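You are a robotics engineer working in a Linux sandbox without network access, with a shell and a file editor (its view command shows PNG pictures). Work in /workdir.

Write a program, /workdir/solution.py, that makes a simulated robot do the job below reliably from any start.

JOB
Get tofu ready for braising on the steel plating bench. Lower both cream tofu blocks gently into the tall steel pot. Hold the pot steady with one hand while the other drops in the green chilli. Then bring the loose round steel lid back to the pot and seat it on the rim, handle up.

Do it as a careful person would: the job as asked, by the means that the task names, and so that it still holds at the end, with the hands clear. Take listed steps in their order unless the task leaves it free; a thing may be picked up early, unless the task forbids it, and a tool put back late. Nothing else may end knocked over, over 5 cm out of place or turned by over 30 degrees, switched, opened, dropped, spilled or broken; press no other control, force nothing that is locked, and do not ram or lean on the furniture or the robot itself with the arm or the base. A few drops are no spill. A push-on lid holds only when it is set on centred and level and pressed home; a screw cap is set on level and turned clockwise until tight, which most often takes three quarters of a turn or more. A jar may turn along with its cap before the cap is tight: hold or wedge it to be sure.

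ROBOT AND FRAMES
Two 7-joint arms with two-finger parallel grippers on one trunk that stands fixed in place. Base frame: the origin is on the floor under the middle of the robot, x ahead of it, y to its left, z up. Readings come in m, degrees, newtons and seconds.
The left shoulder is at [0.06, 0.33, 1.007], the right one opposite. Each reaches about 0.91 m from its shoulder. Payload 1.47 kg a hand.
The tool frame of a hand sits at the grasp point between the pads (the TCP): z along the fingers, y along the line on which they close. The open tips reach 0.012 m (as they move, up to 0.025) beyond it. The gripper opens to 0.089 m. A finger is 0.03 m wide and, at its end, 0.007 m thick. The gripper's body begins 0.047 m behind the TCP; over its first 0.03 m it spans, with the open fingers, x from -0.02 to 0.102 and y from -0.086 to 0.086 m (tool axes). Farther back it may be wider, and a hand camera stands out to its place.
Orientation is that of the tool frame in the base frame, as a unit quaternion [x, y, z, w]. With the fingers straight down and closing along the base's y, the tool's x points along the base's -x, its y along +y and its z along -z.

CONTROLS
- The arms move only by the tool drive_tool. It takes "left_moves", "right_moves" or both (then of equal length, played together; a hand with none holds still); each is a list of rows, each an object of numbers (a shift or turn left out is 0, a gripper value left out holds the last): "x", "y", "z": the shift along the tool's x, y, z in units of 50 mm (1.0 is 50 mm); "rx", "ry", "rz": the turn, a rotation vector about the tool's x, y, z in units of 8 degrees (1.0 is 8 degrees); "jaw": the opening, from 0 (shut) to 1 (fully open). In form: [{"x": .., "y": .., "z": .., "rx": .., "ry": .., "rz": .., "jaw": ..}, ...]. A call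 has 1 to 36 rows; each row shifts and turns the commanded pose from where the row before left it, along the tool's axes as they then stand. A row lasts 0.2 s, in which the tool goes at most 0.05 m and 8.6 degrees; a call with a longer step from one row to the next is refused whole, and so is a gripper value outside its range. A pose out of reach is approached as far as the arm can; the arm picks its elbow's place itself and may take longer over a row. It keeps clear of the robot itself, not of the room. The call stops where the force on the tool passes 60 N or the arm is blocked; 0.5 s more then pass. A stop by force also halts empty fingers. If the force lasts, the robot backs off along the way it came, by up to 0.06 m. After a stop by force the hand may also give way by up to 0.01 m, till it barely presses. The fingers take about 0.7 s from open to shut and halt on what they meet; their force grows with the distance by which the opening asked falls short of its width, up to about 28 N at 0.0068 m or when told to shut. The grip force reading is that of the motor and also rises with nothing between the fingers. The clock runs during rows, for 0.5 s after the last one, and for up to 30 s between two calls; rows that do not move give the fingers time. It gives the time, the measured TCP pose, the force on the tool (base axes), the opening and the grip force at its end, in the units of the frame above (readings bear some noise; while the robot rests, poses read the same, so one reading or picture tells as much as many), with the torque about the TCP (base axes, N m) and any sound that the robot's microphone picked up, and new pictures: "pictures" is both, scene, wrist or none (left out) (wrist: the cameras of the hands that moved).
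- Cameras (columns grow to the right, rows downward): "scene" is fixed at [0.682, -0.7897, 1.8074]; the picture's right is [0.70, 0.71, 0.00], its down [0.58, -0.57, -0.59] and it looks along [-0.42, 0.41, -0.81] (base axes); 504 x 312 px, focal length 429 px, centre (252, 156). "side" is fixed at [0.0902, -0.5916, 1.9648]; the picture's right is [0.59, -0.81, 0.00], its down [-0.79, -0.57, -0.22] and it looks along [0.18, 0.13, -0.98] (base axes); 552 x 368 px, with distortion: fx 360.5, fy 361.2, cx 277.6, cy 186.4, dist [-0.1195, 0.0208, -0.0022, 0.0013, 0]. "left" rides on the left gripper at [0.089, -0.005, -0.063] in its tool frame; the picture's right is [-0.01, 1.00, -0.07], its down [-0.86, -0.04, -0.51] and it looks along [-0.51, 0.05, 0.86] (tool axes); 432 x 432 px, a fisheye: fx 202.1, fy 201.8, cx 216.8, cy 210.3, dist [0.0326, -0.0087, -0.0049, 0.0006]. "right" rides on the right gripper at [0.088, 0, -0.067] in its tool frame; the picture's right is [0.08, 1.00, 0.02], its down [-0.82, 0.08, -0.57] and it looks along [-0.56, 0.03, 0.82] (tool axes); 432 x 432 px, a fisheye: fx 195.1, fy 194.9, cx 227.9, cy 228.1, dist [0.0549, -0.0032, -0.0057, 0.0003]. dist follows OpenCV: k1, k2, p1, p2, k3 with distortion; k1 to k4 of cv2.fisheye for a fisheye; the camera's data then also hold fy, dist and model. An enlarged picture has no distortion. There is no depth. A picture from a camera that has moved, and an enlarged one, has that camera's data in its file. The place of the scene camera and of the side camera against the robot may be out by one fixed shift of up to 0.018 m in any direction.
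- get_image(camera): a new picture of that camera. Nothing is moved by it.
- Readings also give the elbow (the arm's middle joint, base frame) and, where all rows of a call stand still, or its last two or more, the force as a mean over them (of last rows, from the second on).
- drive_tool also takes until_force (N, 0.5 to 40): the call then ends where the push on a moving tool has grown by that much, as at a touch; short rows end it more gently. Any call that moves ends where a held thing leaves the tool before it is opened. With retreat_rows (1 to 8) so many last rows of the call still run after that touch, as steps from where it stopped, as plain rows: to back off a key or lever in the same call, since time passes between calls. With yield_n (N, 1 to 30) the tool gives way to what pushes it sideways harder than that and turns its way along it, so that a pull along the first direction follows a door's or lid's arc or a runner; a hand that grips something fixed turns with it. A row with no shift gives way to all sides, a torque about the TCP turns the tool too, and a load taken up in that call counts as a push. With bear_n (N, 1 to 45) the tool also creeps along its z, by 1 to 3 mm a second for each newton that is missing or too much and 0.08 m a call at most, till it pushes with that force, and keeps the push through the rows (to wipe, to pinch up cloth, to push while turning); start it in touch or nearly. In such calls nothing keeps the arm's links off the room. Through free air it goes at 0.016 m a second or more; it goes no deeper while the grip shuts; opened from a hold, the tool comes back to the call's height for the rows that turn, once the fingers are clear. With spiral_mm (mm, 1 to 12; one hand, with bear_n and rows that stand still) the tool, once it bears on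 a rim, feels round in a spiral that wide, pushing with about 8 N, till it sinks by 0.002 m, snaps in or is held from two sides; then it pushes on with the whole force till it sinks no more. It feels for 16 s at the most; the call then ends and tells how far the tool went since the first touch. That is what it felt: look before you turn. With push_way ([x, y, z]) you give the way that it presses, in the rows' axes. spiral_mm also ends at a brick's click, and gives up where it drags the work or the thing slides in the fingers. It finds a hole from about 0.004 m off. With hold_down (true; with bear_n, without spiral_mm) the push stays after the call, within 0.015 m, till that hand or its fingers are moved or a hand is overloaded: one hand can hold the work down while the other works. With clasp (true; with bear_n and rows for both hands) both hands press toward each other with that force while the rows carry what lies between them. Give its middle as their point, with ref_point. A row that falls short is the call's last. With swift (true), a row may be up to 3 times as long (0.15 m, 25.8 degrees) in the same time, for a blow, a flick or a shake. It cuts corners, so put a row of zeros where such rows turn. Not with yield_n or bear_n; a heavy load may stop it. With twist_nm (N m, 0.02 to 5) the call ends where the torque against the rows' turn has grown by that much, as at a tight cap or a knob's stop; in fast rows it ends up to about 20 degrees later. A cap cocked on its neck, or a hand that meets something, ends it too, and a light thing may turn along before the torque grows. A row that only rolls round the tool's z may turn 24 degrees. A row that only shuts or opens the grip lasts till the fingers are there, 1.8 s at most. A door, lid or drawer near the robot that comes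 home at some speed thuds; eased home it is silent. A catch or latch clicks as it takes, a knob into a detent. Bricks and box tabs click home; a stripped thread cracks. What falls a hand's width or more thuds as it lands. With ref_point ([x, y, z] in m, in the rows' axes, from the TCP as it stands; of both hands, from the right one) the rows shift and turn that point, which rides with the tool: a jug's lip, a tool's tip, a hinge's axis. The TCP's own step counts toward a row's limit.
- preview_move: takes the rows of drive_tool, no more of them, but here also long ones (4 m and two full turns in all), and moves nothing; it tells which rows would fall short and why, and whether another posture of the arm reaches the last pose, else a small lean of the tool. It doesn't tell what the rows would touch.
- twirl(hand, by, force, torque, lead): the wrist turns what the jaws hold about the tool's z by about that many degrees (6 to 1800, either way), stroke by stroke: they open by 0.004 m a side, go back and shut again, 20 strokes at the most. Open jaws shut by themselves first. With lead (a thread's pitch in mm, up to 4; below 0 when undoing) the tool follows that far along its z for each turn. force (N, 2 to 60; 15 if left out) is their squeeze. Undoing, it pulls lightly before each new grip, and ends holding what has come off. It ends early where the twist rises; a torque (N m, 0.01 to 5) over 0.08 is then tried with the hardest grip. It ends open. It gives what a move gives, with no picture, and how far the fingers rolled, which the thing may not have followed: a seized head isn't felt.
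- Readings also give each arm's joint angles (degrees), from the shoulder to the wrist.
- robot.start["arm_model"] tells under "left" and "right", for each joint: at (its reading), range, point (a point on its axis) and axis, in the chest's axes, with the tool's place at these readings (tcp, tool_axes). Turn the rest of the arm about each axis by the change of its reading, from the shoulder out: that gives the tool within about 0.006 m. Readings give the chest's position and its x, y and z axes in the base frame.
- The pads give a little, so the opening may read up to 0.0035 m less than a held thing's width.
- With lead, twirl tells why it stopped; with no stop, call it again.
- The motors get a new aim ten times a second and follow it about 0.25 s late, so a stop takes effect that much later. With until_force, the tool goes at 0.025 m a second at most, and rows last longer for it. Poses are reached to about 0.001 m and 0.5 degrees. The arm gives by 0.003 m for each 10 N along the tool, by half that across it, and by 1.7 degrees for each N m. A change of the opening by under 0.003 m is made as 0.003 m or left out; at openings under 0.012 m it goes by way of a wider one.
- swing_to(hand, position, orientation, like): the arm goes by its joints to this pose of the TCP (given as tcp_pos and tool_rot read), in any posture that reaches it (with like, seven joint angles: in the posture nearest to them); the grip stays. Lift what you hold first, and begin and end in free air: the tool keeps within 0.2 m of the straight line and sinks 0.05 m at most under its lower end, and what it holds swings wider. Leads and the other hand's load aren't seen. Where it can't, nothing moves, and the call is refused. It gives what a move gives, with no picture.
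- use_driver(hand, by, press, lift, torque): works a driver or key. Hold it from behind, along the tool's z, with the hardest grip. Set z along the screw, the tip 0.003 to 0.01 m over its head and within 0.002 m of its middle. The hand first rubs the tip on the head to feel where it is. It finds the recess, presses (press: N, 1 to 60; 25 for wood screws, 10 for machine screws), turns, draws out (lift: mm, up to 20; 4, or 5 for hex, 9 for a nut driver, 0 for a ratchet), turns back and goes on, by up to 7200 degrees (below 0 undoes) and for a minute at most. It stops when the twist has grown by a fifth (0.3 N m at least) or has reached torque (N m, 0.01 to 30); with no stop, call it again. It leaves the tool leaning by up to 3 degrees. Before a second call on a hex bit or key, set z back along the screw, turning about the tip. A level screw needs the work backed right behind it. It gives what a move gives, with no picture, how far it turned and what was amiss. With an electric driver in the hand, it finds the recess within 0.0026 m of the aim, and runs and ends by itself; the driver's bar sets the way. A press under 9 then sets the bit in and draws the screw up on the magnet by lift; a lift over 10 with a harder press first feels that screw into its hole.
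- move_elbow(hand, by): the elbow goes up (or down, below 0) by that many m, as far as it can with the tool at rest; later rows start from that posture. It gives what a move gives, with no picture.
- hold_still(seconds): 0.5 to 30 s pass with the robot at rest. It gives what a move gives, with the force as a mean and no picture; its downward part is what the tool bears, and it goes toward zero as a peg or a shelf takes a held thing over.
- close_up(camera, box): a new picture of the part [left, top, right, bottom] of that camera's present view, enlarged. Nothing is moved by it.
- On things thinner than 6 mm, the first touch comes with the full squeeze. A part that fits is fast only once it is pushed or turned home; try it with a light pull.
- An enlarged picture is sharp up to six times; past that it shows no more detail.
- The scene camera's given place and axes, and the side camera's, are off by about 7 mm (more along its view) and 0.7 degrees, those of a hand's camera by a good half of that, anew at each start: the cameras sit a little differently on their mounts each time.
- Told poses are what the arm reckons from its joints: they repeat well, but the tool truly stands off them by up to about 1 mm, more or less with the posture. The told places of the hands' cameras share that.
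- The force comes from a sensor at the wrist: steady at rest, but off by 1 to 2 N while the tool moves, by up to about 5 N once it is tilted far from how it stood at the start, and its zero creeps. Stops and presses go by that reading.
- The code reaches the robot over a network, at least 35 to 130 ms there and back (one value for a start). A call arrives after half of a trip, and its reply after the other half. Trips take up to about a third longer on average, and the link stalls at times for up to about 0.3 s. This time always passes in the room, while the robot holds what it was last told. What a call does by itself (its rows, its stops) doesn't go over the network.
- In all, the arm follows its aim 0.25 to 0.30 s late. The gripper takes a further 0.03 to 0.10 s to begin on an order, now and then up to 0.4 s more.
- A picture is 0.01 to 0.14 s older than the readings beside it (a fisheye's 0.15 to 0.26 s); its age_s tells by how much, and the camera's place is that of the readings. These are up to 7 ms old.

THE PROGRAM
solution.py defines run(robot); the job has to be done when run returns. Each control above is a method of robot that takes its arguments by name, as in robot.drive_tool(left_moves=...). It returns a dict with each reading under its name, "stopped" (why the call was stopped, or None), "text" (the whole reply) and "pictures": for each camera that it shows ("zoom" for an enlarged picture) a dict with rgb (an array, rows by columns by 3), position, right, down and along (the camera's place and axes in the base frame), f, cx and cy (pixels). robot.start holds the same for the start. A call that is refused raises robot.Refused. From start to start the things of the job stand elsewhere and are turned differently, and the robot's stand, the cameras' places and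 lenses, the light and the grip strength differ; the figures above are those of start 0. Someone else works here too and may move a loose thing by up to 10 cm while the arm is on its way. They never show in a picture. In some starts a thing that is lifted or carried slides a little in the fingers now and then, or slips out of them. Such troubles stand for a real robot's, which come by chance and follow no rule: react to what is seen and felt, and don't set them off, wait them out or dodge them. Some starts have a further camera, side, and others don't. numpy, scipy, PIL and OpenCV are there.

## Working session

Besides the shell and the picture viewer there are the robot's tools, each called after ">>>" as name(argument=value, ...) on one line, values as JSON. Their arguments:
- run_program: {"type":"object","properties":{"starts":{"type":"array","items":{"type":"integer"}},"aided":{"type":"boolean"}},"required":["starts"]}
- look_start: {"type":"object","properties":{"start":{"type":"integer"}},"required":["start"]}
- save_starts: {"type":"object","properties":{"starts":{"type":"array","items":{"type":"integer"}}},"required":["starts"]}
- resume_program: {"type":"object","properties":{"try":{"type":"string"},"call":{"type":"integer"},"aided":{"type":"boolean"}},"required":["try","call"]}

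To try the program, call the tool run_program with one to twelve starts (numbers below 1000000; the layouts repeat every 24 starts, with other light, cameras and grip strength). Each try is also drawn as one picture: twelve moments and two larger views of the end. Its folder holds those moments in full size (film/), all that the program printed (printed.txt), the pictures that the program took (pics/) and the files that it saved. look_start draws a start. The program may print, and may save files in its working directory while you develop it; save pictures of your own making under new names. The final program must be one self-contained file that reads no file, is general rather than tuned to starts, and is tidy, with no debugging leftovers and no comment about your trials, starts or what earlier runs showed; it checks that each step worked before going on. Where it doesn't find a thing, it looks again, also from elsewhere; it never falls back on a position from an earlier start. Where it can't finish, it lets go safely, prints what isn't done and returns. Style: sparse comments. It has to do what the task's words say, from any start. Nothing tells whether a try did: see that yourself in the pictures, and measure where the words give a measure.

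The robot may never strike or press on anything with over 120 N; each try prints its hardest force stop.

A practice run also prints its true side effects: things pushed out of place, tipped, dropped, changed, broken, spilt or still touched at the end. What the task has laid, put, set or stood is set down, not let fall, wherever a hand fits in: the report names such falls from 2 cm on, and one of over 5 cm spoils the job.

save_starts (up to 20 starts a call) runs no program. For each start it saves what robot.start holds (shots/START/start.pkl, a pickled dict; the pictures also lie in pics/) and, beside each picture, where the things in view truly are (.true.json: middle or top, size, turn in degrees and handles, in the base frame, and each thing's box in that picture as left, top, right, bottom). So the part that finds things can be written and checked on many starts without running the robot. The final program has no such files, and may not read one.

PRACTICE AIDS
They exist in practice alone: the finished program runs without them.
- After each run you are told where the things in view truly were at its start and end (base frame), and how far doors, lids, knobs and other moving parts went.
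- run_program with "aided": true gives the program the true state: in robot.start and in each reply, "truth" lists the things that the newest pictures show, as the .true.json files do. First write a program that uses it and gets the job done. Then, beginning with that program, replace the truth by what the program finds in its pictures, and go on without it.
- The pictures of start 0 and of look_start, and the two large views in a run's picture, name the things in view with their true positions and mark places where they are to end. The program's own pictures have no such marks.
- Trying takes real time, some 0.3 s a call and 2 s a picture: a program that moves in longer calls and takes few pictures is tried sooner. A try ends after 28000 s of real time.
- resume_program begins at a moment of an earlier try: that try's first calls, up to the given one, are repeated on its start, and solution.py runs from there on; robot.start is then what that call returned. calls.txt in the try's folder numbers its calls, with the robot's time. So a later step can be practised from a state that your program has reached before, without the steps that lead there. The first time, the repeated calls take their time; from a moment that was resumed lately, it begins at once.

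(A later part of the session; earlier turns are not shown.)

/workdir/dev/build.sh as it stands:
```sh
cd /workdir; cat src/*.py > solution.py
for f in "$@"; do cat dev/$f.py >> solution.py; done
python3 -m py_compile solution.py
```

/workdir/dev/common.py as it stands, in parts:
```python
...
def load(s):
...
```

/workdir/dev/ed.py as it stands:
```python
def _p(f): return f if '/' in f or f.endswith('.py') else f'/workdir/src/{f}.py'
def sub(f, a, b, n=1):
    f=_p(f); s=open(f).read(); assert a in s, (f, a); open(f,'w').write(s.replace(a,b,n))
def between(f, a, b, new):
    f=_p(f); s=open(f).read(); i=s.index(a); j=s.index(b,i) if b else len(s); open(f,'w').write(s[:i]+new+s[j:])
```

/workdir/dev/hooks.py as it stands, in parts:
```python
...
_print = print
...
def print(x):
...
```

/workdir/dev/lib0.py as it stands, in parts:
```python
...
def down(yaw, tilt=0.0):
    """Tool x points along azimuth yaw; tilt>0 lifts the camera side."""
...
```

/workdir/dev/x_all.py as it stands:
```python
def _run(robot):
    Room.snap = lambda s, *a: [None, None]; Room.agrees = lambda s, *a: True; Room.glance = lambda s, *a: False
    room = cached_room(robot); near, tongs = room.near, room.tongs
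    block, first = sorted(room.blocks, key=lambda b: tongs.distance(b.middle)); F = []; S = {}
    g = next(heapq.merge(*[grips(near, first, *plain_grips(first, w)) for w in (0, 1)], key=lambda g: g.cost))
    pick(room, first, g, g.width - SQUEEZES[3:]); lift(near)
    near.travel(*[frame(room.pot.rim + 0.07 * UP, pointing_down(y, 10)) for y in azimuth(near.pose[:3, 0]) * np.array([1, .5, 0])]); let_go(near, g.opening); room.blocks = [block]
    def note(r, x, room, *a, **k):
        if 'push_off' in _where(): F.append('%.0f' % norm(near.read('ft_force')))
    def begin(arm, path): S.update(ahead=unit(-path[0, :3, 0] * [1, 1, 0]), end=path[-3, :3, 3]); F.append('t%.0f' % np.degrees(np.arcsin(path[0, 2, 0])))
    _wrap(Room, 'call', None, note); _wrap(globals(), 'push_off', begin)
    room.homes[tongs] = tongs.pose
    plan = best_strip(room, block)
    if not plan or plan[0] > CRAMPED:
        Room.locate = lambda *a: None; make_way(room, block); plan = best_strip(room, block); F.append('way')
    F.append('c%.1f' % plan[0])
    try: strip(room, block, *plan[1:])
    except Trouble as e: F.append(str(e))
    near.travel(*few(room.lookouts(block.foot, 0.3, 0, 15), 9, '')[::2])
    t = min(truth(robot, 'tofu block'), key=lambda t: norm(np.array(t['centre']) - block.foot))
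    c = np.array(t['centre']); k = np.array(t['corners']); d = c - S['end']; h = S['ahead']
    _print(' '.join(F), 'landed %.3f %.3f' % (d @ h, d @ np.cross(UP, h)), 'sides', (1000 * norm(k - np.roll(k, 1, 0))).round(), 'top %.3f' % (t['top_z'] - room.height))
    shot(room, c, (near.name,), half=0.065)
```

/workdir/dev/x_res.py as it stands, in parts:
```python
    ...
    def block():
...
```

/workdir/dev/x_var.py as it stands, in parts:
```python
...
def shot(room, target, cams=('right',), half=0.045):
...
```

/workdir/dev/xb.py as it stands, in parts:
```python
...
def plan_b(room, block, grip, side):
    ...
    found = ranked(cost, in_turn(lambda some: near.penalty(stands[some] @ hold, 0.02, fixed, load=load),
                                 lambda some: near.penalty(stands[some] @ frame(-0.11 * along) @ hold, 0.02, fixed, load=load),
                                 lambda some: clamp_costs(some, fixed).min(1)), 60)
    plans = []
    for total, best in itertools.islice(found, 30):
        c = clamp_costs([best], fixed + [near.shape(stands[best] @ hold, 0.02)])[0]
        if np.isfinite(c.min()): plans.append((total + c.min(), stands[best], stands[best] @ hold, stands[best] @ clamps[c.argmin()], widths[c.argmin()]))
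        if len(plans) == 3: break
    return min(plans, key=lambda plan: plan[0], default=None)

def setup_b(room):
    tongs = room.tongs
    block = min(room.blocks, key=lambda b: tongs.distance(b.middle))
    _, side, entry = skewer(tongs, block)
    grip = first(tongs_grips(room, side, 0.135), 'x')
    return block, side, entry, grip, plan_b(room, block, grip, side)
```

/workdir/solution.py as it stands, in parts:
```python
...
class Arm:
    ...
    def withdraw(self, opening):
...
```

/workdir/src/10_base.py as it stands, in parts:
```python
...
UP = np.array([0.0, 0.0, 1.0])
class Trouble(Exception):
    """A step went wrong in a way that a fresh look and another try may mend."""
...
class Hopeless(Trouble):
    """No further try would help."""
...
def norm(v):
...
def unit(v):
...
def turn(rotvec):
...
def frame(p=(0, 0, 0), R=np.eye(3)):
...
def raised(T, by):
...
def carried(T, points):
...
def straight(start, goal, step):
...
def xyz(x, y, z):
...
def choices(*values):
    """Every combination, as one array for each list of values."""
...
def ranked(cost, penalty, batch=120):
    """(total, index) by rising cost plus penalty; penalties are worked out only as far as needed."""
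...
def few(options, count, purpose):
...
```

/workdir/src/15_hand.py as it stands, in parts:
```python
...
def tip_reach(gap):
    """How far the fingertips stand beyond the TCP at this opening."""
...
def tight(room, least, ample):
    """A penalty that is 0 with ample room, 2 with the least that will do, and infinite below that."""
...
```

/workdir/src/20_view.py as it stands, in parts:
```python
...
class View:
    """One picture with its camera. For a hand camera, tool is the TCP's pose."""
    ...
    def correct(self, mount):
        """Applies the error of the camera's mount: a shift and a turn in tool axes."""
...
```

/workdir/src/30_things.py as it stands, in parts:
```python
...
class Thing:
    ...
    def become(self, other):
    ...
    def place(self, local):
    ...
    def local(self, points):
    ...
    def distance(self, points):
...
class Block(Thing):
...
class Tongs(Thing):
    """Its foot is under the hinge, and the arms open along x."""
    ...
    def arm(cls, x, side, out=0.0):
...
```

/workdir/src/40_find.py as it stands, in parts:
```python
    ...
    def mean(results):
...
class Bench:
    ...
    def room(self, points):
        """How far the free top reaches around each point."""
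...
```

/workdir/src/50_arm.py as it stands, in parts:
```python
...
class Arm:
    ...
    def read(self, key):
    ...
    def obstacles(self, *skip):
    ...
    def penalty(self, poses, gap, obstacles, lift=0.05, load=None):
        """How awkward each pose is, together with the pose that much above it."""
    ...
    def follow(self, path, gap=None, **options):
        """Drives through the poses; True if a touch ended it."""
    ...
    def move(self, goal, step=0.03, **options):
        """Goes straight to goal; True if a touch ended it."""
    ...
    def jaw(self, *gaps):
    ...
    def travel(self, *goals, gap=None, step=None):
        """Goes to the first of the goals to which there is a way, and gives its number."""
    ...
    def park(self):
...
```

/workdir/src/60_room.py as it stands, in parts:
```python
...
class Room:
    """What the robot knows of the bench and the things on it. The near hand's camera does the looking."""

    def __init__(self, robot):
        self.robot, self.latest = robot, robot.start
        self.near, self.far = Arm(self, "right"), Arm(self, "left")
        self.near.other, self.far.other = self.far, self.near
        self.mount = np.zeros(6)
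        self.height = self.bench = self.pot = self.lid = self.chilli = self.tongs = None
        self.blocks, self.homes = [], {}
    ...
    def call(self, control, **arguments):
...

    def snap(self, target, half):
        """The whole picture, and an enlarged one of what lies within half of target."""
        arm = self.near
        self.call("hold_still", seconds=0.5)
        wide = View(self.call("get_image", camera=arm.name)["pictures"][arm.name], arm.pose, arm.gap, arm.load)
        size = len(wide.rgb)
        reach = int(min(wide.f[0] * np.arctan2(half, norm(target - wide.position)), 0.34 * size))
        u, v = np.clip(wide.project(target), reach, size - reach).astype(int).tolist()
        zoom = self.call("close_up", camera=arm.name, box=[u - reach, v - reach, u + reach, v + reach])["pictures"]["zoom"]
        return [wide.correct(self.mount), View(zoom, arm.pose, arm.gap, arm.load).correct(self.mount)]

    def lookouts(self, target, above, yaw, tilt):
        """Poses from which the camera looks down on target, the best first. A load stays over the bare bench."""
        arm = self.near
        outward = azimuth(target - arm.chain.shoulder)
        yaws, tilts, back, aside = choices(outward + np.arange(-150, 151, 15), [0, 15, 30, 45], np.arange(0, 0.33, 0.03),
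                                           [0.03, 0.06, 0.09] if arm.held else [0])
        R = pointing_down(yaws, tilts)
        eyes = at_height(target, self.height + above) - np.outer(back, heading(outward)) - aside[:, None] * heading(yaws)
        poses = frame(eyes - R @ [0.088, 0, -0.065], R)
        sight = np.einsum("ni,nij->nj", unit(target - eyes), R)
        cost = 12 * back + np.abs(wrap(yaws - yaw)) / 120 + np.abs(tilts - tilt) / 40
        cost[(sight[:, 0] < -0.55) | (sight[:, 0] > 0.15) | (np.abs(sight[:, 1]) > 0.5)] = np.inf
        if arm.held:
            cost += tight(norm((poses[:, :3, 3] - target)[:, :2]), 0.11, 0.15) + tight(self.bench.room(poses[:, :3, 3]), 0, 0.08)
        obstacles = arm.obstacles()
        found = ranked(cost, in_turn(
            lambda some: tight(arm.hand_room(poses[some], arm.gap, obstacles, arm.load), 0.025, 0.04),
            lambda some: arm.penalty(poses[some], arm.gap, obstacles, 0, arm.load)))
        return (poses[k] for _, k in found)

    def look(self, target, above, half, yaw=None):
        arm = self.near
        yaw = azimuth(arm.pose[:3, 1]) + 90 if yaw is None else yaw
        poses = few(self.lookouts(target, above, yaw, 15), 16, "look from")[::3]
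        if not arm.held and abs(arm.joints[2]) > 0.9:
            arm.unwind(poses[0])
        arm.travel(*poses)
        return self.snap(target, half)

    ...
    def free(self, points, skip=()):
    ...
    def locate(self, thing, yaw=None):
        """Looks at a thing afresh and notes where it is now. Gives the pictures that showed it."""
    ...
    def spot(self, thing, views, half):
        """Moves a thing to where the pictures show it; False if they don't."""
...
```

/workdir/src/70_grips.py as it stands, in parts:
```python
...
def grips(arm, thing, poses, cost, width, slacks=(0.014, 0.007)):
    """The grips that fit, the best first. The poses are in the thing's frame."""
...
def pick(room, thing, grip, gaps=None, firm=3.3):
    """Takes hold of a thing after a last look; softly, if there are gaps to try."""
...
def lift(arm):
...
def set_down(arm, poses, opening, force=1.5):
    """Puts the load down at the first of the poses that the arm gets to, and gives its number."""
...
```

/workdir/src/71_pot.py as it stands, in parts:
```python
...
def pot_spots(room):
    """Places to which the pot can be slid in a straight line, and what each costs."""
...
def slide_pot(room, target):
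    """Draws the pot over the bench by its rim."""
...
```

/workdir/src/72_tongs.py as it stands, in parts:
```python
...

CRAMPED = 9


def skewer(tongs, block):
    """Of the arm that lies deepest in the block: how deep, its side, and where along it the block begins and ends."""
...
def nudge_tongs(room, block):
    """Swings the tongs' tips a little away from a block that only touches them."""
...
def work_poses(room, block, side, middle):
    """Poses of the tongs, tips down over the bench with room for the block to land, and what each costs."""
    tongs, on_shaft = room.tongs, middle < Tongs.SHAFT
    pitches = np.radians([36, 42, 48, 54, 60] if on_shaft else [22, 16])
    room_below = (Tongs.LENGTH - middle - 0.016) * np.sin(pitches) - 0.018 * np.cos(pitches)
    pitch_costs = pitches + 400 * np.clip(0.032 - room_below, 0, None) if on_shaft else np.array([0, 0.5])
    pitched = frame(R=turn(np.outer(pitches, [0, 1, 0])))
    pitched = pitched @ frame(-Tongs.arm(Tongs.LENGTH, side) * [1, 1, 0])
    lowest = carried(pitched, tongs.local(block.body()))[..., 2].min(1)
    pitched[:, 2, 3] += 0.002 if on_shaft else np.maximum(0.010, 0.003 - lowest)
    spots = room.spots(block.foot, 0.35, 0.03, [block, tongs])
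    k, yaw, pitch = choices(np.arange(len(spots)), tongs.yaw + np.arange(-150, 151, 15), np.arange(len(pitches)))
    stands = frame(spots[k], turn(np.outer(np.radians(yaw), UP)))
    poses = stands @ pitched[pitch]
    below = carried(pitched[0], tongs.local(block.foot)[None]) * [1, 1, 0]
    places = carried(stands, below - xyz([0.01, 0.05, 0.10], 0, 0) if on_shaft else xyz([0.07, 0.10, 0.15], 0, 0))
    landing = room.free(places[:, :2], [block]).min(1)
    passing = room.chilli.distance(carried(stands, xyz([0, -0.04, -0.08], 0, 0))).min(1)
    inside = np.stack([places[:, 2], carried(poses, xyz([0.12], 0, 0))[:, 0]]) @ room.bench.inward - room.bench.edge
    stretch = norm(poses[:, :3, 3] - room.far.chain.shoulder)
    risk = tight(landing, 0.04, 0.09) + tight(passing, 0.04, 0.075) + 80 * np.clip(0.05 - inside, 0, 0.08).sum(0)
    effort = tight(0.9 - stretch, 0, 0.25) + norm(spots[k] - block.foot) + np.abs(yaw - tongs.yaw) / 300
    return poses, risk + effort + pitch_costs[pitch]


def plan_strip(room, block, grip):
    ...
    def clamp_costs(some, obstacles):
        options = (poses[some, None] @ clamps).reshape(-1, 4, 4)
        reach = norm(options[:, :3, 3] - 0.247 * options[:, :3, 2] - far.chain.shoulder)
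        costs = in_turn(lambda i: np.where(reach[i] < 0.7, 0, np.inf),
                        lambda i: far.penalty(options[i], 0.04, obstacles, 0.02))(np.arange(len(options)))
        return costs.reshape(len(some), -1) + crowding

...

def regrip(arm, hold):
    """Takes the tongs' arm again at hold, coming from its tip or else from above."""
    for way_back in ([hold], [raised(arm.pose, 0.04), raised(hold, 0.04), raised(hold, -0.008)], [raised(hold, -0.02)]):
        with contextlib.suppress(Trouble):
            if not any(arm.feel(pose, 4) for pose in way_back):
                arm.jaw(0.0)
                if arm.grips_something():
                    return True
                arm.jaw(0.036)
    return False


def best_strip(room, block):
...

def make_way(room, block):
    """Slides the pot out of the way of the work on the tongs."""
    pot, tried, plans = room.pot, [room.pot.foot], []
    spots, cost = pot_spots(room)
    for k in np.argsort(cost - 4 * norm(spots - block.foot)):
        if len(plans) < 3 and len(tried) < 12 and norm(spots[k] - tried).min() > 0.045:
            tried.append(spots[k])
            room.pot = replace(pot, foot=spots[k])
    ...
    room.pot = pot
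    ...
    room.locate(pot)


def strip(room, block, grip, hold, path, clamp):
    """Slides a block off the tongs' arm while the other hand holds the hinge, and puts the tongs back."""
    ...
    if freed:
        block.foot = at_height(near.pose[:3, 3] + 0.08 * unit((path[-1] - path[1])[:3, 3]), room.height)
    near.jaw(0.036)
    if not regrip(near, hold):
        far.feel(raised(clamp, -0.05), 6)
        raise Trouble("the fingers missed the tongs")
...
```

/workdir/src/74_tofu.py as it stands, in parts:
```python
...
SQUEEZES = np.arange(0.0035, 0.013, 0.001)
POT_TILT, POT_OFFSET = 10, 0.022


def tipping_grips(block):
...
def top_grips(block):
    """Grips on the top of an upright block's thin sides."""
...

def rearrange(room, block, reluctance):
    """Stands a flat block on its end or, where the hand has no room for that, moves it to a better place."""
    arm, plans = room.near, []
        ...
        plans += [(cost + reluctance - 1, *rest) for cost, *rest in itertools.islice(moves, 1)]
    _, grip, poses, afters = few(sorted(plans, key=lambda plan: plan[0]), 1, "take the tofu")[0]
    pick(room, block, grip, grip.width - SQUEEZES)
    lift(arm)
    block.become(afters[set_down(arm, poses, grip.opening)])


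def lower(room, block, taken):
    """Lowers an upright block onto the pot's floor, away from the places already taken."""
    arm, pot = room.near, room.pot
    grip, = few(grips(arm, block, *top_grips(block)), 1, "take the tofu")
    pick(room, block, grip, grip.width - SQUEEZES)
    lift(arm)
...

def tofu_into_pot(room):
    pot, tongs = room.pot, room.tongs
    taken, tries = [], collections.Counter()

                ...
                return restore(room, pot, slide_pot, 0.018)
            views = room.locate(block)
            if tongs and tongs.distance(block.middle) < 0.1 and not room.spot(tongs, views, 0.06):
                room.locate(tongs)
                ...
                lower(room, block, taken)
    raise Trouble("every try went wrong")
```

View /workdir/v/a.png

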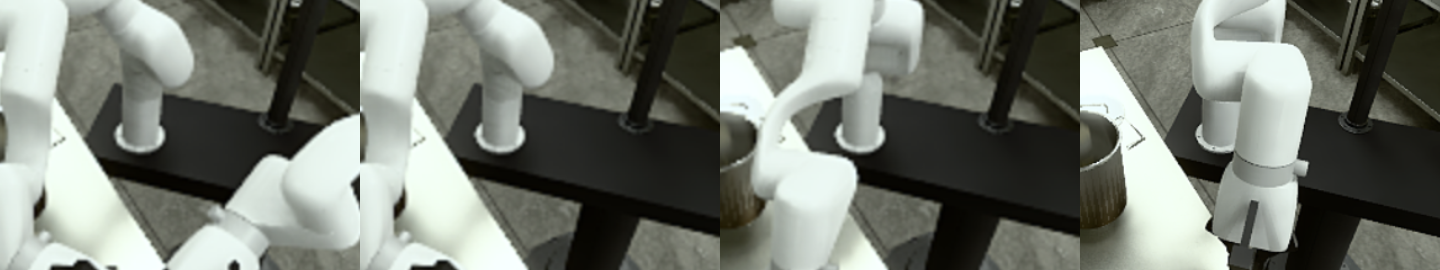

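```bash
cd /workdir; sed -n 22,34p runs/097_start121/calls.txt | cut -c1-120; cat > dev/x_a.py <<'EOF'

def _run(robot):
    r = pickle.load(open('/workdir/runs/097_start121/rec.pkl', 'rb')); room = Room(robot); near, far = room.near, room.far; L = []
    def show(tag):
        g = robot.get_image(camera='right'); L.append(cv2.resize(g['pictures']['right']['rgb'], (330, 330)))
        _print(tag, [(t['centre'], t['top_z']) for t in g['truth'] if t['name'] == 'tofu block'][-1:], near.read('ft_force'), far.read('ft_force'), far.read('ft_torque'))
    F = r['follows']; show('end')
    near.jaw(0.036); near.move(F[-8][2][-1], 0.008); show('hold')
    _print([(f[0], f[2][-1][:3, 3].round(3).tolist()) for f in F[-9:]])
    cv2.imwrite('/workdir/v/a.png', np.hstack(L)[..., ::-1])
EOF
python3 - <<'EOF'
import pickle
F=pickle.load(open('/workdir/runs/097_start121/rec.pkl','rb'))['follows']
for i,f in enumerate(F[-10:]): print(i-10,f[0],f[2][-1][:3,3].round(3))
EOF
```

```text
22 58.2 s drive_tool
23 60.1 s drive_tool
24 62.0 s drive_tool
25 63.2 s drive_tool
26 67.4 s drive_tool
27 68.6 s drive_tool
28 69.9 s drive_tool
29 71.5 s drive_tool
30 76.1 s drive_tool
31 77.5 s drive_tool
32 81.8 s drive_tool
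33 84.6 s drive_tool
34 85.6 s drive_tool
-10 right [ 0.648 -0.222  0.976]
-9 right [ 0.634 -0.265  0.915]
-8 right [ 0.641 -0.214  0.878]
-7 right [ 0.65  -0.198  0.945]
-6 left [ 0.624 -0.111  1.027]
-5 left [0.33  0.33  1.247]
-4 right [ 0.65  -0.197  0.989]
-3 right [ 0.699 -0.259  0.884]
-2 right [ 0.699 -0.259  0.909]
-1 right [ 0.58  -0.155  1.026]
```

```bash
cd /workdir && cat > dev/x_a.py <<'EOF'

def _run(robot):
    r = pickle.load(open('/workdir/runs/097_start121/rec.pkl', 'rb')); room = Room(robot); near, far = room.near, room.far; L = []
    def show(tag):
        room.call('hold_still', seconds=0.5)
        g = robot.get_image(camera='right'); L.append(cv2.resize(g['pictures']['right']['rgb'], (300, 300)))
        _print(tag, [(t['centre'], t['top_z']) for t in g['truth'] if t['name'] == 'tofu block'][-1:], near.read('ft_force'), far.read('ft_force'))
    F = r['follows']; show('before')
    with contextlib.suppress(Dropped): near.follow(straight(near.pose, F[-8][2][-1], 0.013))
    show('end')
    near.jaw(0.036); near.move(F[-7][2][-1], 0.004); show('hold')
    cv2.imwrite('/workdir/v/a.png', np.hstack(L)[..., ::-1])
EOF
bash dev/build.sh hooks x_a
```

```text
(no output)
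```

>>> resume_program(try="097_start121", call=23, aided=true)

```text
start 121: the program ran to its end; ended at 72 s after 7 calls; force stops 0; side effects: tongs tipped; tongs was pushed out of place; tongs is still touched; tongs/arm is still touched; picture: runs/098_start121/film.png
truly, at the start (base frame, m): tofu block middle [0.534, -0.345, 0.827]; soup pot middle [0.403, -0.518, 0.902], turned 144.0 degrees; tofu block middle [0.629, -0.252, 0.827]; chilli middle [0.536, -0.165, 0.822], turned -124.0 degrees; pot lid middle [0.159, -0.637, 0.832], turned 115.0 degrees
truly, at the end (base frame, m): tofu block middle [0.413, -0.509, 0.843]; soup pot middle [0.403, -0.518, 0.902], turned 144.0 degrees; tofu block middle [0.631, -0.214, 0.866]; chilli middle [0.536, -0.165, 0.822], turned -124.0 degrees; pot lid middle [0.159, -0.637, 0.832], turned 115.0 degrees; tongs middle [0.687, -0.188, 0.931], turned -98.0 degrees; side plate middle [0.762, -0.002, 0.847], turned -151.0 degrees; side plate middle [0.762, -0.002, 0.836], turned -9.0 degrees; side plate middle [0.763, -0.001, 0.825], turned -156.0 degrees; sizzle board middle [0.945, -0.114, 0.92], turned 155.0 degrees; sizzle board middle [0.944, -0.114, 0.896], turned 154.0 degrees; induction plate heat dial middle [0.652, -0.466, 0.849], turned to 210.0 degrees (shut 210.0, open 0.0); sizzle board middle [0.944, -0.115, 0.872], turned 154.0 degrees; sizzle board middle [0.944, -0.115, 0.848], turned 154.0 degrees; side plate middle [0.527, -0.257, 0.658], turned -160.0 degrees; sizzle board middle [0.945, -0.114, 0.824], turned 154.0 degrees
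truly, parts that move: induction plate heat dial turns from 210 (shut) to 0 (open) degrees: 210 at the start, 210 to 210 on the way, 210 at the end
before [([0.631, -0.222, 0.873], 0.913)] [0.4 0.2 0. ] [ 0.   0.  -0.1]
end [([0.642, -0.203, 0.86], 0.907)] [ -3.5 -10.8  12.4] [ 2.6  7.8 -0.2]
<run_path>.Trouble: the right arm fell short
```

View /workdir/v/a.png

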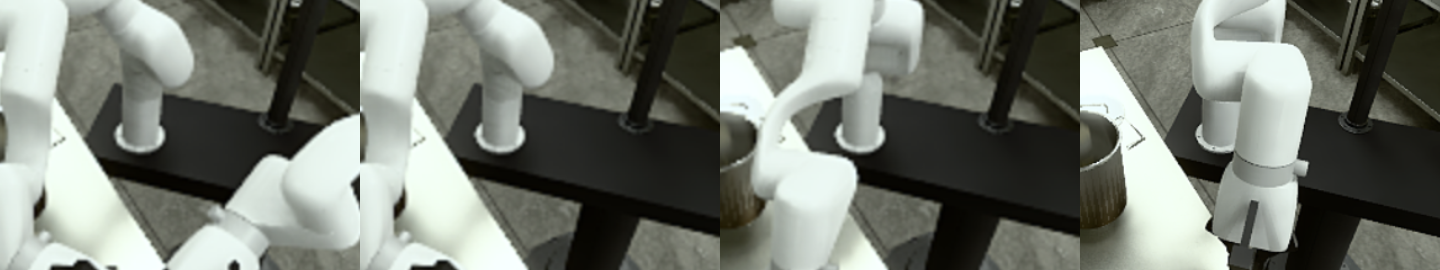

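```bash
cd /workdir && cat > dev/x_a.py <<'EOF'

def _run(robot):
    r = pickle.load(open('/workdir/runs/097_start121/rec.pkl', 'rb')); room = Room(robot); near, far = room.near, room.far; L = []
    def show(tag):
        room.call('hold_still', seconds=0.5)
        g = robot.get_image(camera='right'); L.append(cv2.resize(g['pictures']['right']['rgb'], (300, 300)))
        _print(tag, [(t['centre'], t['top_z']) for t in g['truth'] if t['name'] == 'tofu block'][-1:], near.read('ft_force'), far.read('ft_force'))
        cv2.imwrite('/workdir/v/a.png', np.hstack(L)[..., ::-1])
    F = r['follows']; show('end')
    near.jaw(0.036); near.move(F[-7][2][-1], 0.004); show('hold')
    near.jaw(0); far.withdraw(0.055); near.move(F[-4][2][-1], 0.012); show('lift')
    near.follow(F[-3][2]); show('home')
EOF
bash dev/build.sh hooks x_a; sed -i 's/far.withdraw(0.055); near/far.jaw(0.055); far.follow(F[-6][2]); far.follow(F[-5][2]); near/' dev/x_a.py solution.py
```

```text
(no output)
```

>>> resume_program(try="097_start121", call=24, aided=true)

```text
start 121: the program ran to its end; ended at 87 s after 16 calls; force stops 0; side effects: tongs was pushed out of place; tongs/arm is still touched; picture: runs/099_start121/film.png
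truly, at the start (base frame, m): tofu block middle [0.534, -0.345, 0.827]; soup pot middle [0.403, -0.518, 0.902], turned 144.0 degrees; tofu block middle [0.629, -0.252, 0.827]; chilli middle [0.536, -0.165, 0.822], turned -124.0 degrees; pot lid middle [0.159, -0.637, 0.832], turned 115.0 degrees
truly, at the end (base frame, m): tofu block middle [0.413, -0.509, 0.843]; soup pot middle [0.403, -0.518, 0.902], turned 144.0 degrees; tofu block middle [0.633, -0.201, 0.827]; chilli middle [0.536, -0.165, 0.822], turned -124.0 degrees; pot lid middle [0.159, -0.637, 0.832], turned 115.0 degrees; tongs middle [0.703, -0.296, 0.863], turned -172.0 degrees; induction plate heat dial middle [0.652, -0.466, 0.849], turned to 210.0 degrees (shut 210.0, open 0.0); side plate middle [0.762, -0.002, 0.847], turned -151.0 degrees; side plate middle [0.762, -0.002, 0.836], turned -9.0 degrees; side plate middle [0.763, -0.001, 0.825], turned -156.0 degrees; sizzle board middle [0.944, -0.115, 0.872], turned 154.0 degrees; sizzle board middle [0.944, -0.114, 0.896], turned 154.0 degrees; sizzle board middle [0.944, -0.115, 0.848], turned 154.0 degrees; sizzle board middle [0.945, -0.114, 0.92], turned 155.0 degrees; sizzle board middle [0.945, -0.114, 0.824], turned 154.0 degrees; induction plate middle [0.832, -0.536, 0.844], turned -136.0 degrees
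truly, parts that move: induction plate heat dial turns from 210 (shut) to 0 (open) degrees: 210 at the start, 210 to 210 on the way, 210 at the end
end [([0.628, -0.21, 0.831], 0.851)] [ 0.5  0.1 -0.2] [-0.1 -0.1 -0.2]
hold [([0.628, -0.21, 0.831], 0.851)] [ 0.5  0.5 -0.3] [-0.2  0.  -0.3]
lift [([0.633, -0.201, 0.827], 0.842)] [ 0.4  0.1 -1.7] [-0.1 -0.1 -0.3]
home [([0.633, -0.201, 0.827], 0.842)] [ 0.4 -0.1 -1.7] [-0.1  0.1 -0.1]
```

View /workdir/v/a.png

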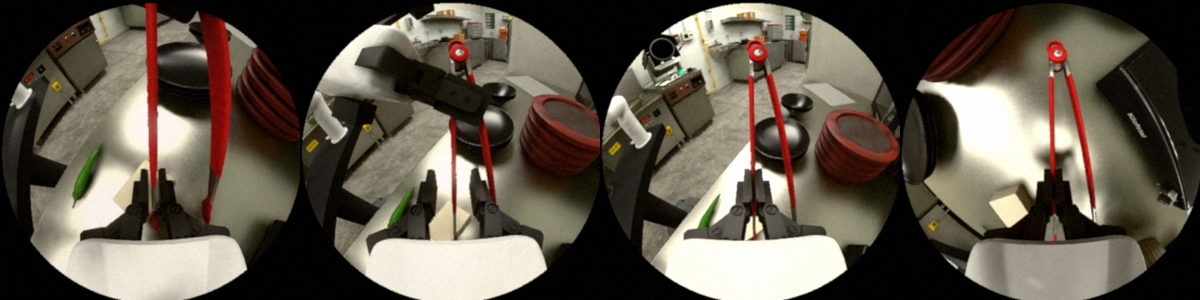

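```bash
cd /workdir && cat > dev/x_a.py <<'EOF'

def _run(robot):
    import os
    L = []
    g = robot.get_image(camera='scene'); T = [t for c in ('scene', 'right', 'left') for t in robot.get_image(camera=c)['truth'] if t['name'] == 'tofu block' and t['centre'][0] > .5]
    _print([(t['centre'], t['top_z']) for t in T[:1]])
    room = Room(robot); shot(room, np.array(T[0]['centre'] if T else [.62, -.23, .85]), ('scene', 'left'), 0.12)
EOF
bash dev/build.sh hooks x_var x_a
```

```text
(no output)
```

>>> resume_program(try="097_start121", call=32, aided=true)

```text
start 121: the program ran to its end; ended at 83 s after 8 calls; force stops 0; side effects: tongs was pushed out of place; tongs/arm is still touched; picture: runs/100_start121/film.png
truly, at the start (base frame, m): tofu block middle [0.534, -0.345, 0.827]; soup pot middle [0.403, -0.518, 0.902], turned 144.0 degrees; tofu block middle [0.629, -0.252, 0.827]; chilli middle [0.536, -0.165, 0.822], turned -124.0 degrees; pot lid middle [0.159, -0.637, 0.832], turned 115.0 degrees
truly, at the end (base frame, m): tofu block middle [0.413, -0.509, 0.843]; soup pot middle [0.403, -0.518, 0.902], turned 144.0 degrees; tofu block middle [0.601, -0.253, 0.825]; chilli middle [0.536, -0.165, 0.822], turned -124.0 degrees; pot lid middle [0.159, -0.637, 0.832], turned 115.0 degrees; tongs middle [0.704, -0.294, 0.862], turned -172.0 degrees; induction plate heat dial middle [0.652, -0.466, 0.849], turned to 210.0 degrees (shut 210.0, open 0.0); side plate middle [0.762, -0.002, 0.847], turned -151.0 degrees; side plate middle [0.762, -0.002, 0.836], turned -9.0 degrees; side plate middle [0.763, -0.001, 0.825], turned -156.0 degrees; sizzle board middle [0.944, -0.115, 0.872], turned 154.0 degrees;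 sizzle board middle [0.944, -0.114, 0.896], turned 154.0 degrees; sizzle board middle [0.944, -0.115, 0.848], turned 154.0 degrees; sizzle board middle [0.945, -0.114, 0.92], turned 155.0 degrees; side plate middle [0.527, -0.257, 0.658], turned -160.0 degrees; sizzle board middle [0.945, -0.114, 0.824], turned 154.0 degrees
truly, parts that move: induction plate heat dial turns from 210 (shut) to 0 (open) degrees: 210 at the start, 210 to 210 on the way, 210 at the end
[([0.601, -0.253, 0.825], 0.866)]
```

```bash
cd /workdir; cat > dev/e_.py <<'EOF'
from ed import *
between('72_tongs', '    places = carried(stands', '    passing =', '''    places = below - xyz([0.01, 0.05, 0.12, 0.12], [0, 0, 0.06, -0.06], 0) if on_shaft else xyz([0.07, 0.10, 0.15], 0, 0)
    places = carried(stands, places)
    landing = room.free(places[:, :2], [block]).min(1)
''')
sub('72_tongs', "    inside = np.stack([places[:, 2], carried(poses, xyz([0.12], 0, 0))[:, 0]]) @ room.bench.inward - room.bench.edge\n",
 "    inside = [(points @ room.bench.inward).min(1) - room.bench.edge for points in (places, carried(poses, xyz([0.12], 0, 0)))]\n")
sub('72_tongs', "np.clip(0.05 - inside, 0, 0.08).sum(0)", "np.clip(np.subtract(0.05, inside), 0, 0.08).sum(0)")
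sub('72_tongs', "far.penalty(options[i], 0.04, obstacles, 0.02)", "far.penalty(options[i], 0.04, obstacles, 0.04)")
sub('72_tongs', '''room.height)
    near.jaw(0.036)
''', '''room.height)
        hold = wipe(room, hold @ inv(grip.pose) @ tongs.pose) @ hold
    near.jaw(0.036)
''')
sub('72_tongs', "def regrip(", '''def wipe(room, pose):
    """Draws what is left of the tongs' arm through the fingers, which sheds a block that has only slid down. Gives the shift."""
    x, y, _ = carried(inv(pose) @ room.near.pose, tip_reach(0.01) * UP[None])[0]
    ends = carried(pose, Tongs.arm(np.array([x, max(x, Tongs.LENGTH - 0.01)]), np.sign(y)))
    before = room.far.pose
    with contextlib.suppress(Trouble):
        room.far.move(frame(ends[0] - ends[1]) @ before, 0.015)
    return room.far.pose @ inv(before)


def regrip(''')
EOF
cd dev; python3 e_.py; cd ..; bash dev/build.sh; cd dev; time timeout 500 python3 -u t_pl.py 0 1 12 17 18 22 23; cd ..;  bash dev/build.sh hooks world x_var x_all
```

```text
[-0.05 -0.08]way 0 7.3 p60 (20) 18s | 1 5.4 p48 (10) 4s | 12 6.4 p48 (6) 2s | 17 4.9 p54 (14) 6s | 18 7.6 p54 (18) 7s | 22 6.6 p60 (18) 2s | 23 7.5 p60 (13) 8s | 
real	0m51.497s
user	0m51.254s
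sys	0m0.202s
```

View /workdir/v/a.png

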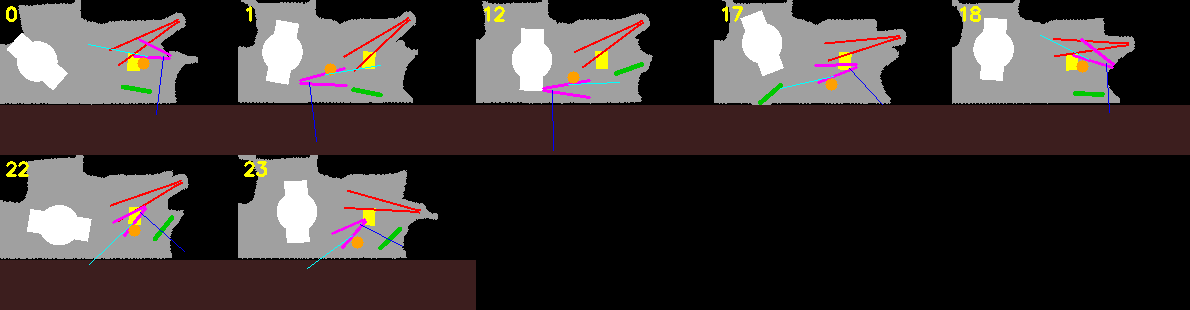

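```bash
cd /workdir && grep -n "lookouts\|\.look(\|\.snap(" src/*.py dev/mock.py dev/world.py dev/x_all.py | grep -v "^src/60" | cut -c1-150; cat > dev/e_.py <<'EOF'
from ed import *
sub('60_room', '''    def snap(self, target, half):
        """The whole picture, and an enlarged one of what lies within half of target."""
        arm = self.near
''', '''    def snap(self, target, half, arm=None):
        """The whole picture, and an enlarged one of what lies within half of target."""
        arm = arm or self.near
        mount = self.mount if arm is self.near else np.zeros(6)
''')
sub('60_room', "[wide.correct(self.mount), View(zoom, arm.pose, arm.gap, arm.load).correct(self.mount)]", "[wide.correct(mount), View(zoom, arm.pose, arm.gap, arm.load).correct(mount)]")
sub('60_room', '''yaw, tilt):
        """Poses from which the camera looks down on target, the best first. A load stays over the bare bench."""
        arm = self.near
''', '''yaw, tilt, arm=None):
        """Poses from which the camera looks down on target, the best first. A load stays over the bare bench."""
        arm = arm or self.near
''')
sub('60_room', '''half, yaw=None):
        arm = self.near
''', '''half, yaw=None, arm=None):
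        arm = arm or self.near
''')
sub('60_room', "self.lookouts(target, above, yaw, 15)", "self.lookouts(target, above, yaw, 15, arm)")
sub('60_room', "        return self.snap(target, half)", "        return self.snap(target, half, arm)")
sub('60_room', "The near hand's camera does the looking.", "As a rule the near hand's camera does the looking.")

between('72_tongs', 'def make_way', 'def strip(', '''def resting_poses(room, block, hold):
    """Poses of the hand that lay the tongs down as near their own place as the block allows, the best first."""
    tongs, arm = room.tongs, room.near
    x, y, yaw = choices(*[np.arange(-0.12, 0.121, 0.015)] * 2, np.arange(-40, 41, 8))
    poses = room.homes[tongs] @ frame(xyz(x, y, 0), turn(np.outer(np.radians(yaw), UP)))
    body = tongs.local(tongs.body())
    points = carried(poses, body)
    away, free = norm(points - carried(room.homes[tongs], body)).mean(1), room.free(points, [block]).min(1)
    cost = 60 * away + tight(block.distance(points).min(1), 0.012, 0.035)
    cost[free < min(0.004, free[away.argmin()])] = np.inf
    found = ranked(cost, lambda some: arm.penalty(poses[some] @ hold, 0.014, arm.obstacles()) / 4)
    return [poses[k] @ hold for _, k in itertools.islice(found, 4)]


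''')
sub('72_tongs', '''    lift(near)
    set_down(near, [back.pose], back.opening, 3)
''', '''    lift(near)
    places = []
    if freed:
        near.travel(raised(back.pose, 0.075))
        with contextlib.suppress(Blocked):
            room.spot(block, room.look(block.foot, 0.36, 0.2, arm=far)[1:], 0.16)
        far.park()
        places = resting_poses(room, block, inv(room.homes[tongs]) @ back.pose)
    set_down(near, places + [back.pose], back.opening, 3)
''')
sub('72_tongs', "0.08 * unit((path[-1]", "0.06 * unit((path[-1]")
open('/workdir/src/71_pot.py','a').write('''

def make_way(room, thing, plan):
    """Slides the pot away from a thing, to where there is a plan for it. A plan begins with its cost."""
    pot, tried, found = room.pot, [room.pot.foot], []
    spots, cost = pot_spots(room)
    for k in np.argsort(cost - 4 * norm(spots - thing.foot)):
        if len(found) < 3 and len(tried) < 12 and norm(spots[k] - tried).min() > 0.045:
            tried.append(spots[k])
            room.pot = replace(pot, foot=spots[k])
            found += [(there[0] + 3 * cost[k], k) for there in [plan()] if there]
    room.pot = pot
    (_, best), = few(sorted(found), 1, f"work on the {thing.NAME}")
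    slide_pot(room, replace(pot, foot=spots[best]).pose)
    room.locate(pot)
''')
sub('74_tofu', '''def rearrange(room, block, reluctance):
    """Stands a flat block on its end or, where the hand has no room for that, moves it to a better place."""''',
'''def best_move(room, block, reluctance):
    """A plan to stand a flat block on its end or, where the hand has no room for its next grip, to move a block."""''')
sub('74_tofu', '''    _, grip, poses, afters = few(sorted(plans, key=lambda plan: plan[0]), 1, "take the tofu")[0]
    pick(room, block, grip, grip.width - SQUEEZES)
    lift(arm)
    block.become(afters[set_down(arm, poses, grip.opening)])
''', '''    return min(plans, key=lambda plan: plan[0], default=None)


def rearrange(room, block, grip, poses, afters):
    pick(room, block, grip, grip.width - SQUEEZES)
    lift(room.near)
    block.become(afters[set_down(room.near, poses, grip.opening)])
''')
sub('74_tofu', "def lower(room, block, taken):", "def lower(room, block, grip, taken):")
sub('74_tofu', '''    grip, = few(grips(arm, block, *top_grips(block)), 1, "take the tofu")\n''', '')
between('74_tofu', '            views = room.locate(block)\n', '    raise Trouble("every try', '            advance(room, block, taken, tries[block])\n')
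sub('74_tofu', "taken, tries = [], collections.Counter()", "taken, tries = [], collections.defaultdict(collections.Counter)")
sub('74_tofu', "def tofu_into_pot(room):", '''def advance(room, block, taken, tries):
    """Takes a block one step on: off the tongs, onto its end, or into the pot."""
    tongs, views = room.tongs, room.locate(block)
    if tongs and tongs.distance(block.middle) < 0.1 and not room.spot(tongs, views, 0.06):
        room.locate(tongs)
    depth, _, entry, _ = skewer(tongs, block) if tongs else (-1, 0, 0, 0)
    at_tip = entry > Tongs.TIP
    caught = depth > 0 and not tries[strip] if at_tip else depth > -0.005
    if caught:
        room.homes.setdefault(tongs, tongs.pose)
        if depth < 0.006 and not at_tip and tries[nudge_tongs] <= tries[strip]:
            nudge_tongs(room, block)
            tries[nudge_tongs] += 1
            return
        if tries[strip] == 3:
            raise Hopeless("a tofu block is stuck fast on the tongs")
        step, plan = strip, functools.partial(best_strip, room, block)
    else:
        grip = block.size != Block.FLAT and next(grips(room.near, block, *top_grips(block)), None)
        if grip:
            return lower(room, block, grip, taken)
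        step, plan = rearrange, functools.partial(best_move, room, block, 2 + tries[rearrange])
    best = plan()
    if best and (best[0] < CRAMPED or tries[make_way]):
        step(room, block, *best[1:])
        tries[step] += 1
    else:
        tries[make_way] += 1
        make_way(room, block, plan)


def tofu_into_pot(room):''')
sub('72_tongs', 'CRAMPED = 9\n\n\n', '')
sub('74_tofu', "POT_TILT, POT_OFFSET = 10, 0.022\n", "POT_TILT, POT_OFFSET = 10, 0.022\nCRAMPED = 9\n")
sub('x_all.py', "make_way(room, block);", "make_way(room, block, lambda: best_strip(room, block));")
sub('x_all.py', "Room.snap = lambda s, *a: [None, None];", "_snap0 = Room.snap; Room.snap = lambda s, *a: _snap0(s, *a) if a[-1] is s.far else [None, None];")
sub('x_all.py', "    _print(' '.join(F),", "    _print(' '.join(F), 'seen off %.3f' % norm((c - block.foot)[:2]), 'tongs off %.3f' % norm(tongs.middle - carried(room.homes[tongs], tongs.local(tongs.middle)[None])[0]),")
EOF
cd dev; python3 e_.py; cd ..; cat dev/mock.py | head -90; bash dev/build.sh hooks world x_var x_all
```

```text
src/70_grips.py:38:    wide, zoom = room.snap(grip.pose[:3, 3], 0.09)
src/70_grips.py:127:        if not room.spot(pot, room.snap(pot.rim, 0.2), 0.13):
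src/70_grips.py:141:    if shown(room.snap(pot.foot, 0.1)[1]):
src/76_chilli.py:77:        if room.agrees(pot, room.snap(pot.rim, 0.17)[1:], 0.7):
src/78_lid.py:22:        views = room.snap(pot.rim + 0.08 * pose[:3, 0], 0.2)
dev/mock.py:42:    room.far.park(); room.near.swing(next(room.lookouts(room.pot.foot,0.46,0,15))); del OUT[-2:]
dev/world.py:11:    room.far.park(); any(room.near.swing(p) for p in room.lookouts(room.blocks[0].foot, 0.46, 0, 15))
dev/x_all.py:20:    near.travel(*few(room.lookouts(block.foot, 0.3, 0, 15), 9, '')[::2])
import os; os.environ['OMP_NUM_THREADS']=os.environ['OPENBLAS_NUM_THREADS']='1'
import common
from common import *
import traceback
class Mock:
    class Refused(Exception): pass
    def __init__(s,start):
        s.start=start; s.st=dict(start); s.ch={h:Chain(start,h) for h in('left','right')}; s.rows=0
    def pose(s,h): return frame(s.st[h+'_tcp_pos'],Rotation.from_quat(s.st[h+'_tool_rot']).as_matrix())
    def set(s,h,T,q=None):
        q=np.radians(s.st[h+'_joint angles'] if q is None else q)[None]
        for _ in range(8): q,m=s.ch[h].improve(q,T[None])
        if (m[0]>0.003 or (q<s.ch[h].low).any() or (q>s.ch[h].high).any()) and OUT[-1:]!=['!UNREACH']: say('!UNREACH')
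        s.st[h+'_tcp_pos']=T[:3,3]; s.st[h+'_tool_rot']=Rotation.from_matrix(T[:3,:3]).as_quat(); s.st[h+'_joint angles']=np.degrees(q[0])
    def drive_tool(s,left_moves=None,right_moves=None,**k):
        h='left' if left_moves else 'right'; T=s.pose(h)
        for r in left_moves or right_moves:
            g=lambda *a:np.array([r.get(x,0.) for x in a]); s.rows+=1
            assert norm(g('x','y','z'))<=1 and norm(g('rx','ry','rz'))*8<=8.6
            T=T@frame(g('x','y','z')*.05,turn(np.radians(8*g('rx','ry','rz'))))
            if 'jaw' in r: s.st[h+'_finger_gap']=max(r['jaw']*.089,0.008); s.st[h+'_finger_force']=4
            s.set(h,T)
        return dict(s.st,stopped=None)
    def swing_to(s,hand,position,orientation,like):
        say('sw'); s.set(hand,frame(position,Rotation.from_quat(orientation).as_matrix()),like); return s.st
    def hold_still(s,seconds): return s.st
OUT=[]
def say(x): OUT.append(x)
def world(n):
    w=pickle.load(open(f'/workdir/cache/world{n%24}.pkl','rb')); room=Room(Mock(w['start']))
    room.pot,room.lid,room.chilli,room.tongs=Pot(**w['pot']),Lid(**w['lid']),Chilli(**w['chilli']),Tongs(**w['tongs'])
    room.blocks=[Block(**b) for b in w['blocks'][:2]]; room.bench=Bench.__new__(Bench); vars(room.bench).update(w['bench']); room.height=room.bench.height
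    for t in room.things()[1:]: t.foot=at_height(t.foot,room.height)
    room.near,room.far=sorted((room.near,room.far),key=lambda a:norm(a.chain.shoulder-room.pot.foot))
    if n>=24:
        rng=np.random.default_rng(n); t=[room.pot,room.chilli,room.lid,min(room.blocks,key=lambda b:norm(b.foot-room.pot.foot))][(n//24-1)%4]; f=t.foot
        for _ in range(100):
            t.foot=f+rng.uniform(.05,.1)*heading(rng.uniform(0,360))
            if room.free(t.body()*[1,1,0]+room.height*UP,[t]).min()>0.008 or (t is room.pot and room.free(t.foot[None],[t])[0]>0.09): break
        else: t.foot=f
        say('%s%s'%(t.NAME,(t.foot-f)[:2].round(2)))
    room.far.park(); room.near.swing(next(room.lookouts(room.pot.foot,0.46,0,15))); del OUT[-2:]
    return room
Room.snap=lambda s,*a:[None,None]
Room.spot=lambda s,*a,**k:True
Room.glance=lambda s,*a:None
Room.agrees=lambda s,*a:True
common.print=lambda x:say('!'+x[20:])
common.fit=lambda t,*a,**k:(t,9)
def trace(name,show=lambda a,r:''):
    if not hasattr(common,name): return
    f=getattr(common,name)
    def g(*a,**k):
        t=time.time(); r=f(*a,**k); say(name.replace('plan_','')[:5]+show(a,r)+('[%ds]'%(time.time()-t) if time.time()-t>6 else '')); return r
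    setattr(common,name,g)
trace('plan_strip',lambda a,r:'(none)' if r is None else '(in%.0f %.1f %s y%d t%d)'%(100*((r[1][:3,3]+0.04*unit(r[1][:3,0]*[1,1,0]))@a[0].bench.inward-a[0].bench.edge),r[0],r[1][:2,3].round(2),azimuth(r[1][:3,0]),np.degrees(np.arcsin(r[1][2,0]))))
trace('plan_place',lambda a,r:('F' if a[3]==Block.FLAT else 'E')+('-' if not r else '%.1f'%r[0]))
trace('nudge_tongs'); trace('lower'); trace('slide_pot',lambda a,r:'%s y%d'%(a[1][:2,3].round(2),azimuth(a[1][:3,0])));trace('hold_pot',lambda a,r:'%.1f'%next(plan_hold(a[0],a[0].pot))[0])
_p=common.pick
def p(room,thing,grip,*a,**k): say('<%s %.1f>'%(thing.NAME[:3],grip.cost)); return _p(room,thing,grip,*a,**k)
common.pick=p
_r=Arm.route
def r(s,start,j,goal,*a):
    path=_r(s,start,j,goal,*a)
    if path is None: say('x'+s.name[0])
    return path
common.landed_in_pot=lambda room,t,shown: norm(t.foot-room.pot.foot)<.09 and (t is room.chilli or shown(None) or True)
common.find=lambda *a:[]
Arm.route=r
if __name__=='__main__':
    for n in map(int,sys.argv[2:]):
        OUT.clear(); room=world(n); t=time.time()
        try:
            if 't' in sys.argv[1]: common.tofu_into_pot(room)
            room.blocks=[]
            if 'c' in sys.argv[1]: common.chilli_into_pot(room)
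            room.chilli=None
            if 'l' in sys.argv[1]: common.lid_onto_pot(room)
        except Trouble as e: say('FAIL %s @%s'%(e,[f.name+':%d'%f.lineno for f in traceback.extract_tb(e.__traceback__) if len(f.name)>1][2:]))
        print(n,' '.join(OUT),'| %ds %drows'%(time.time()-t,room.robot.rows),flush=True)
```

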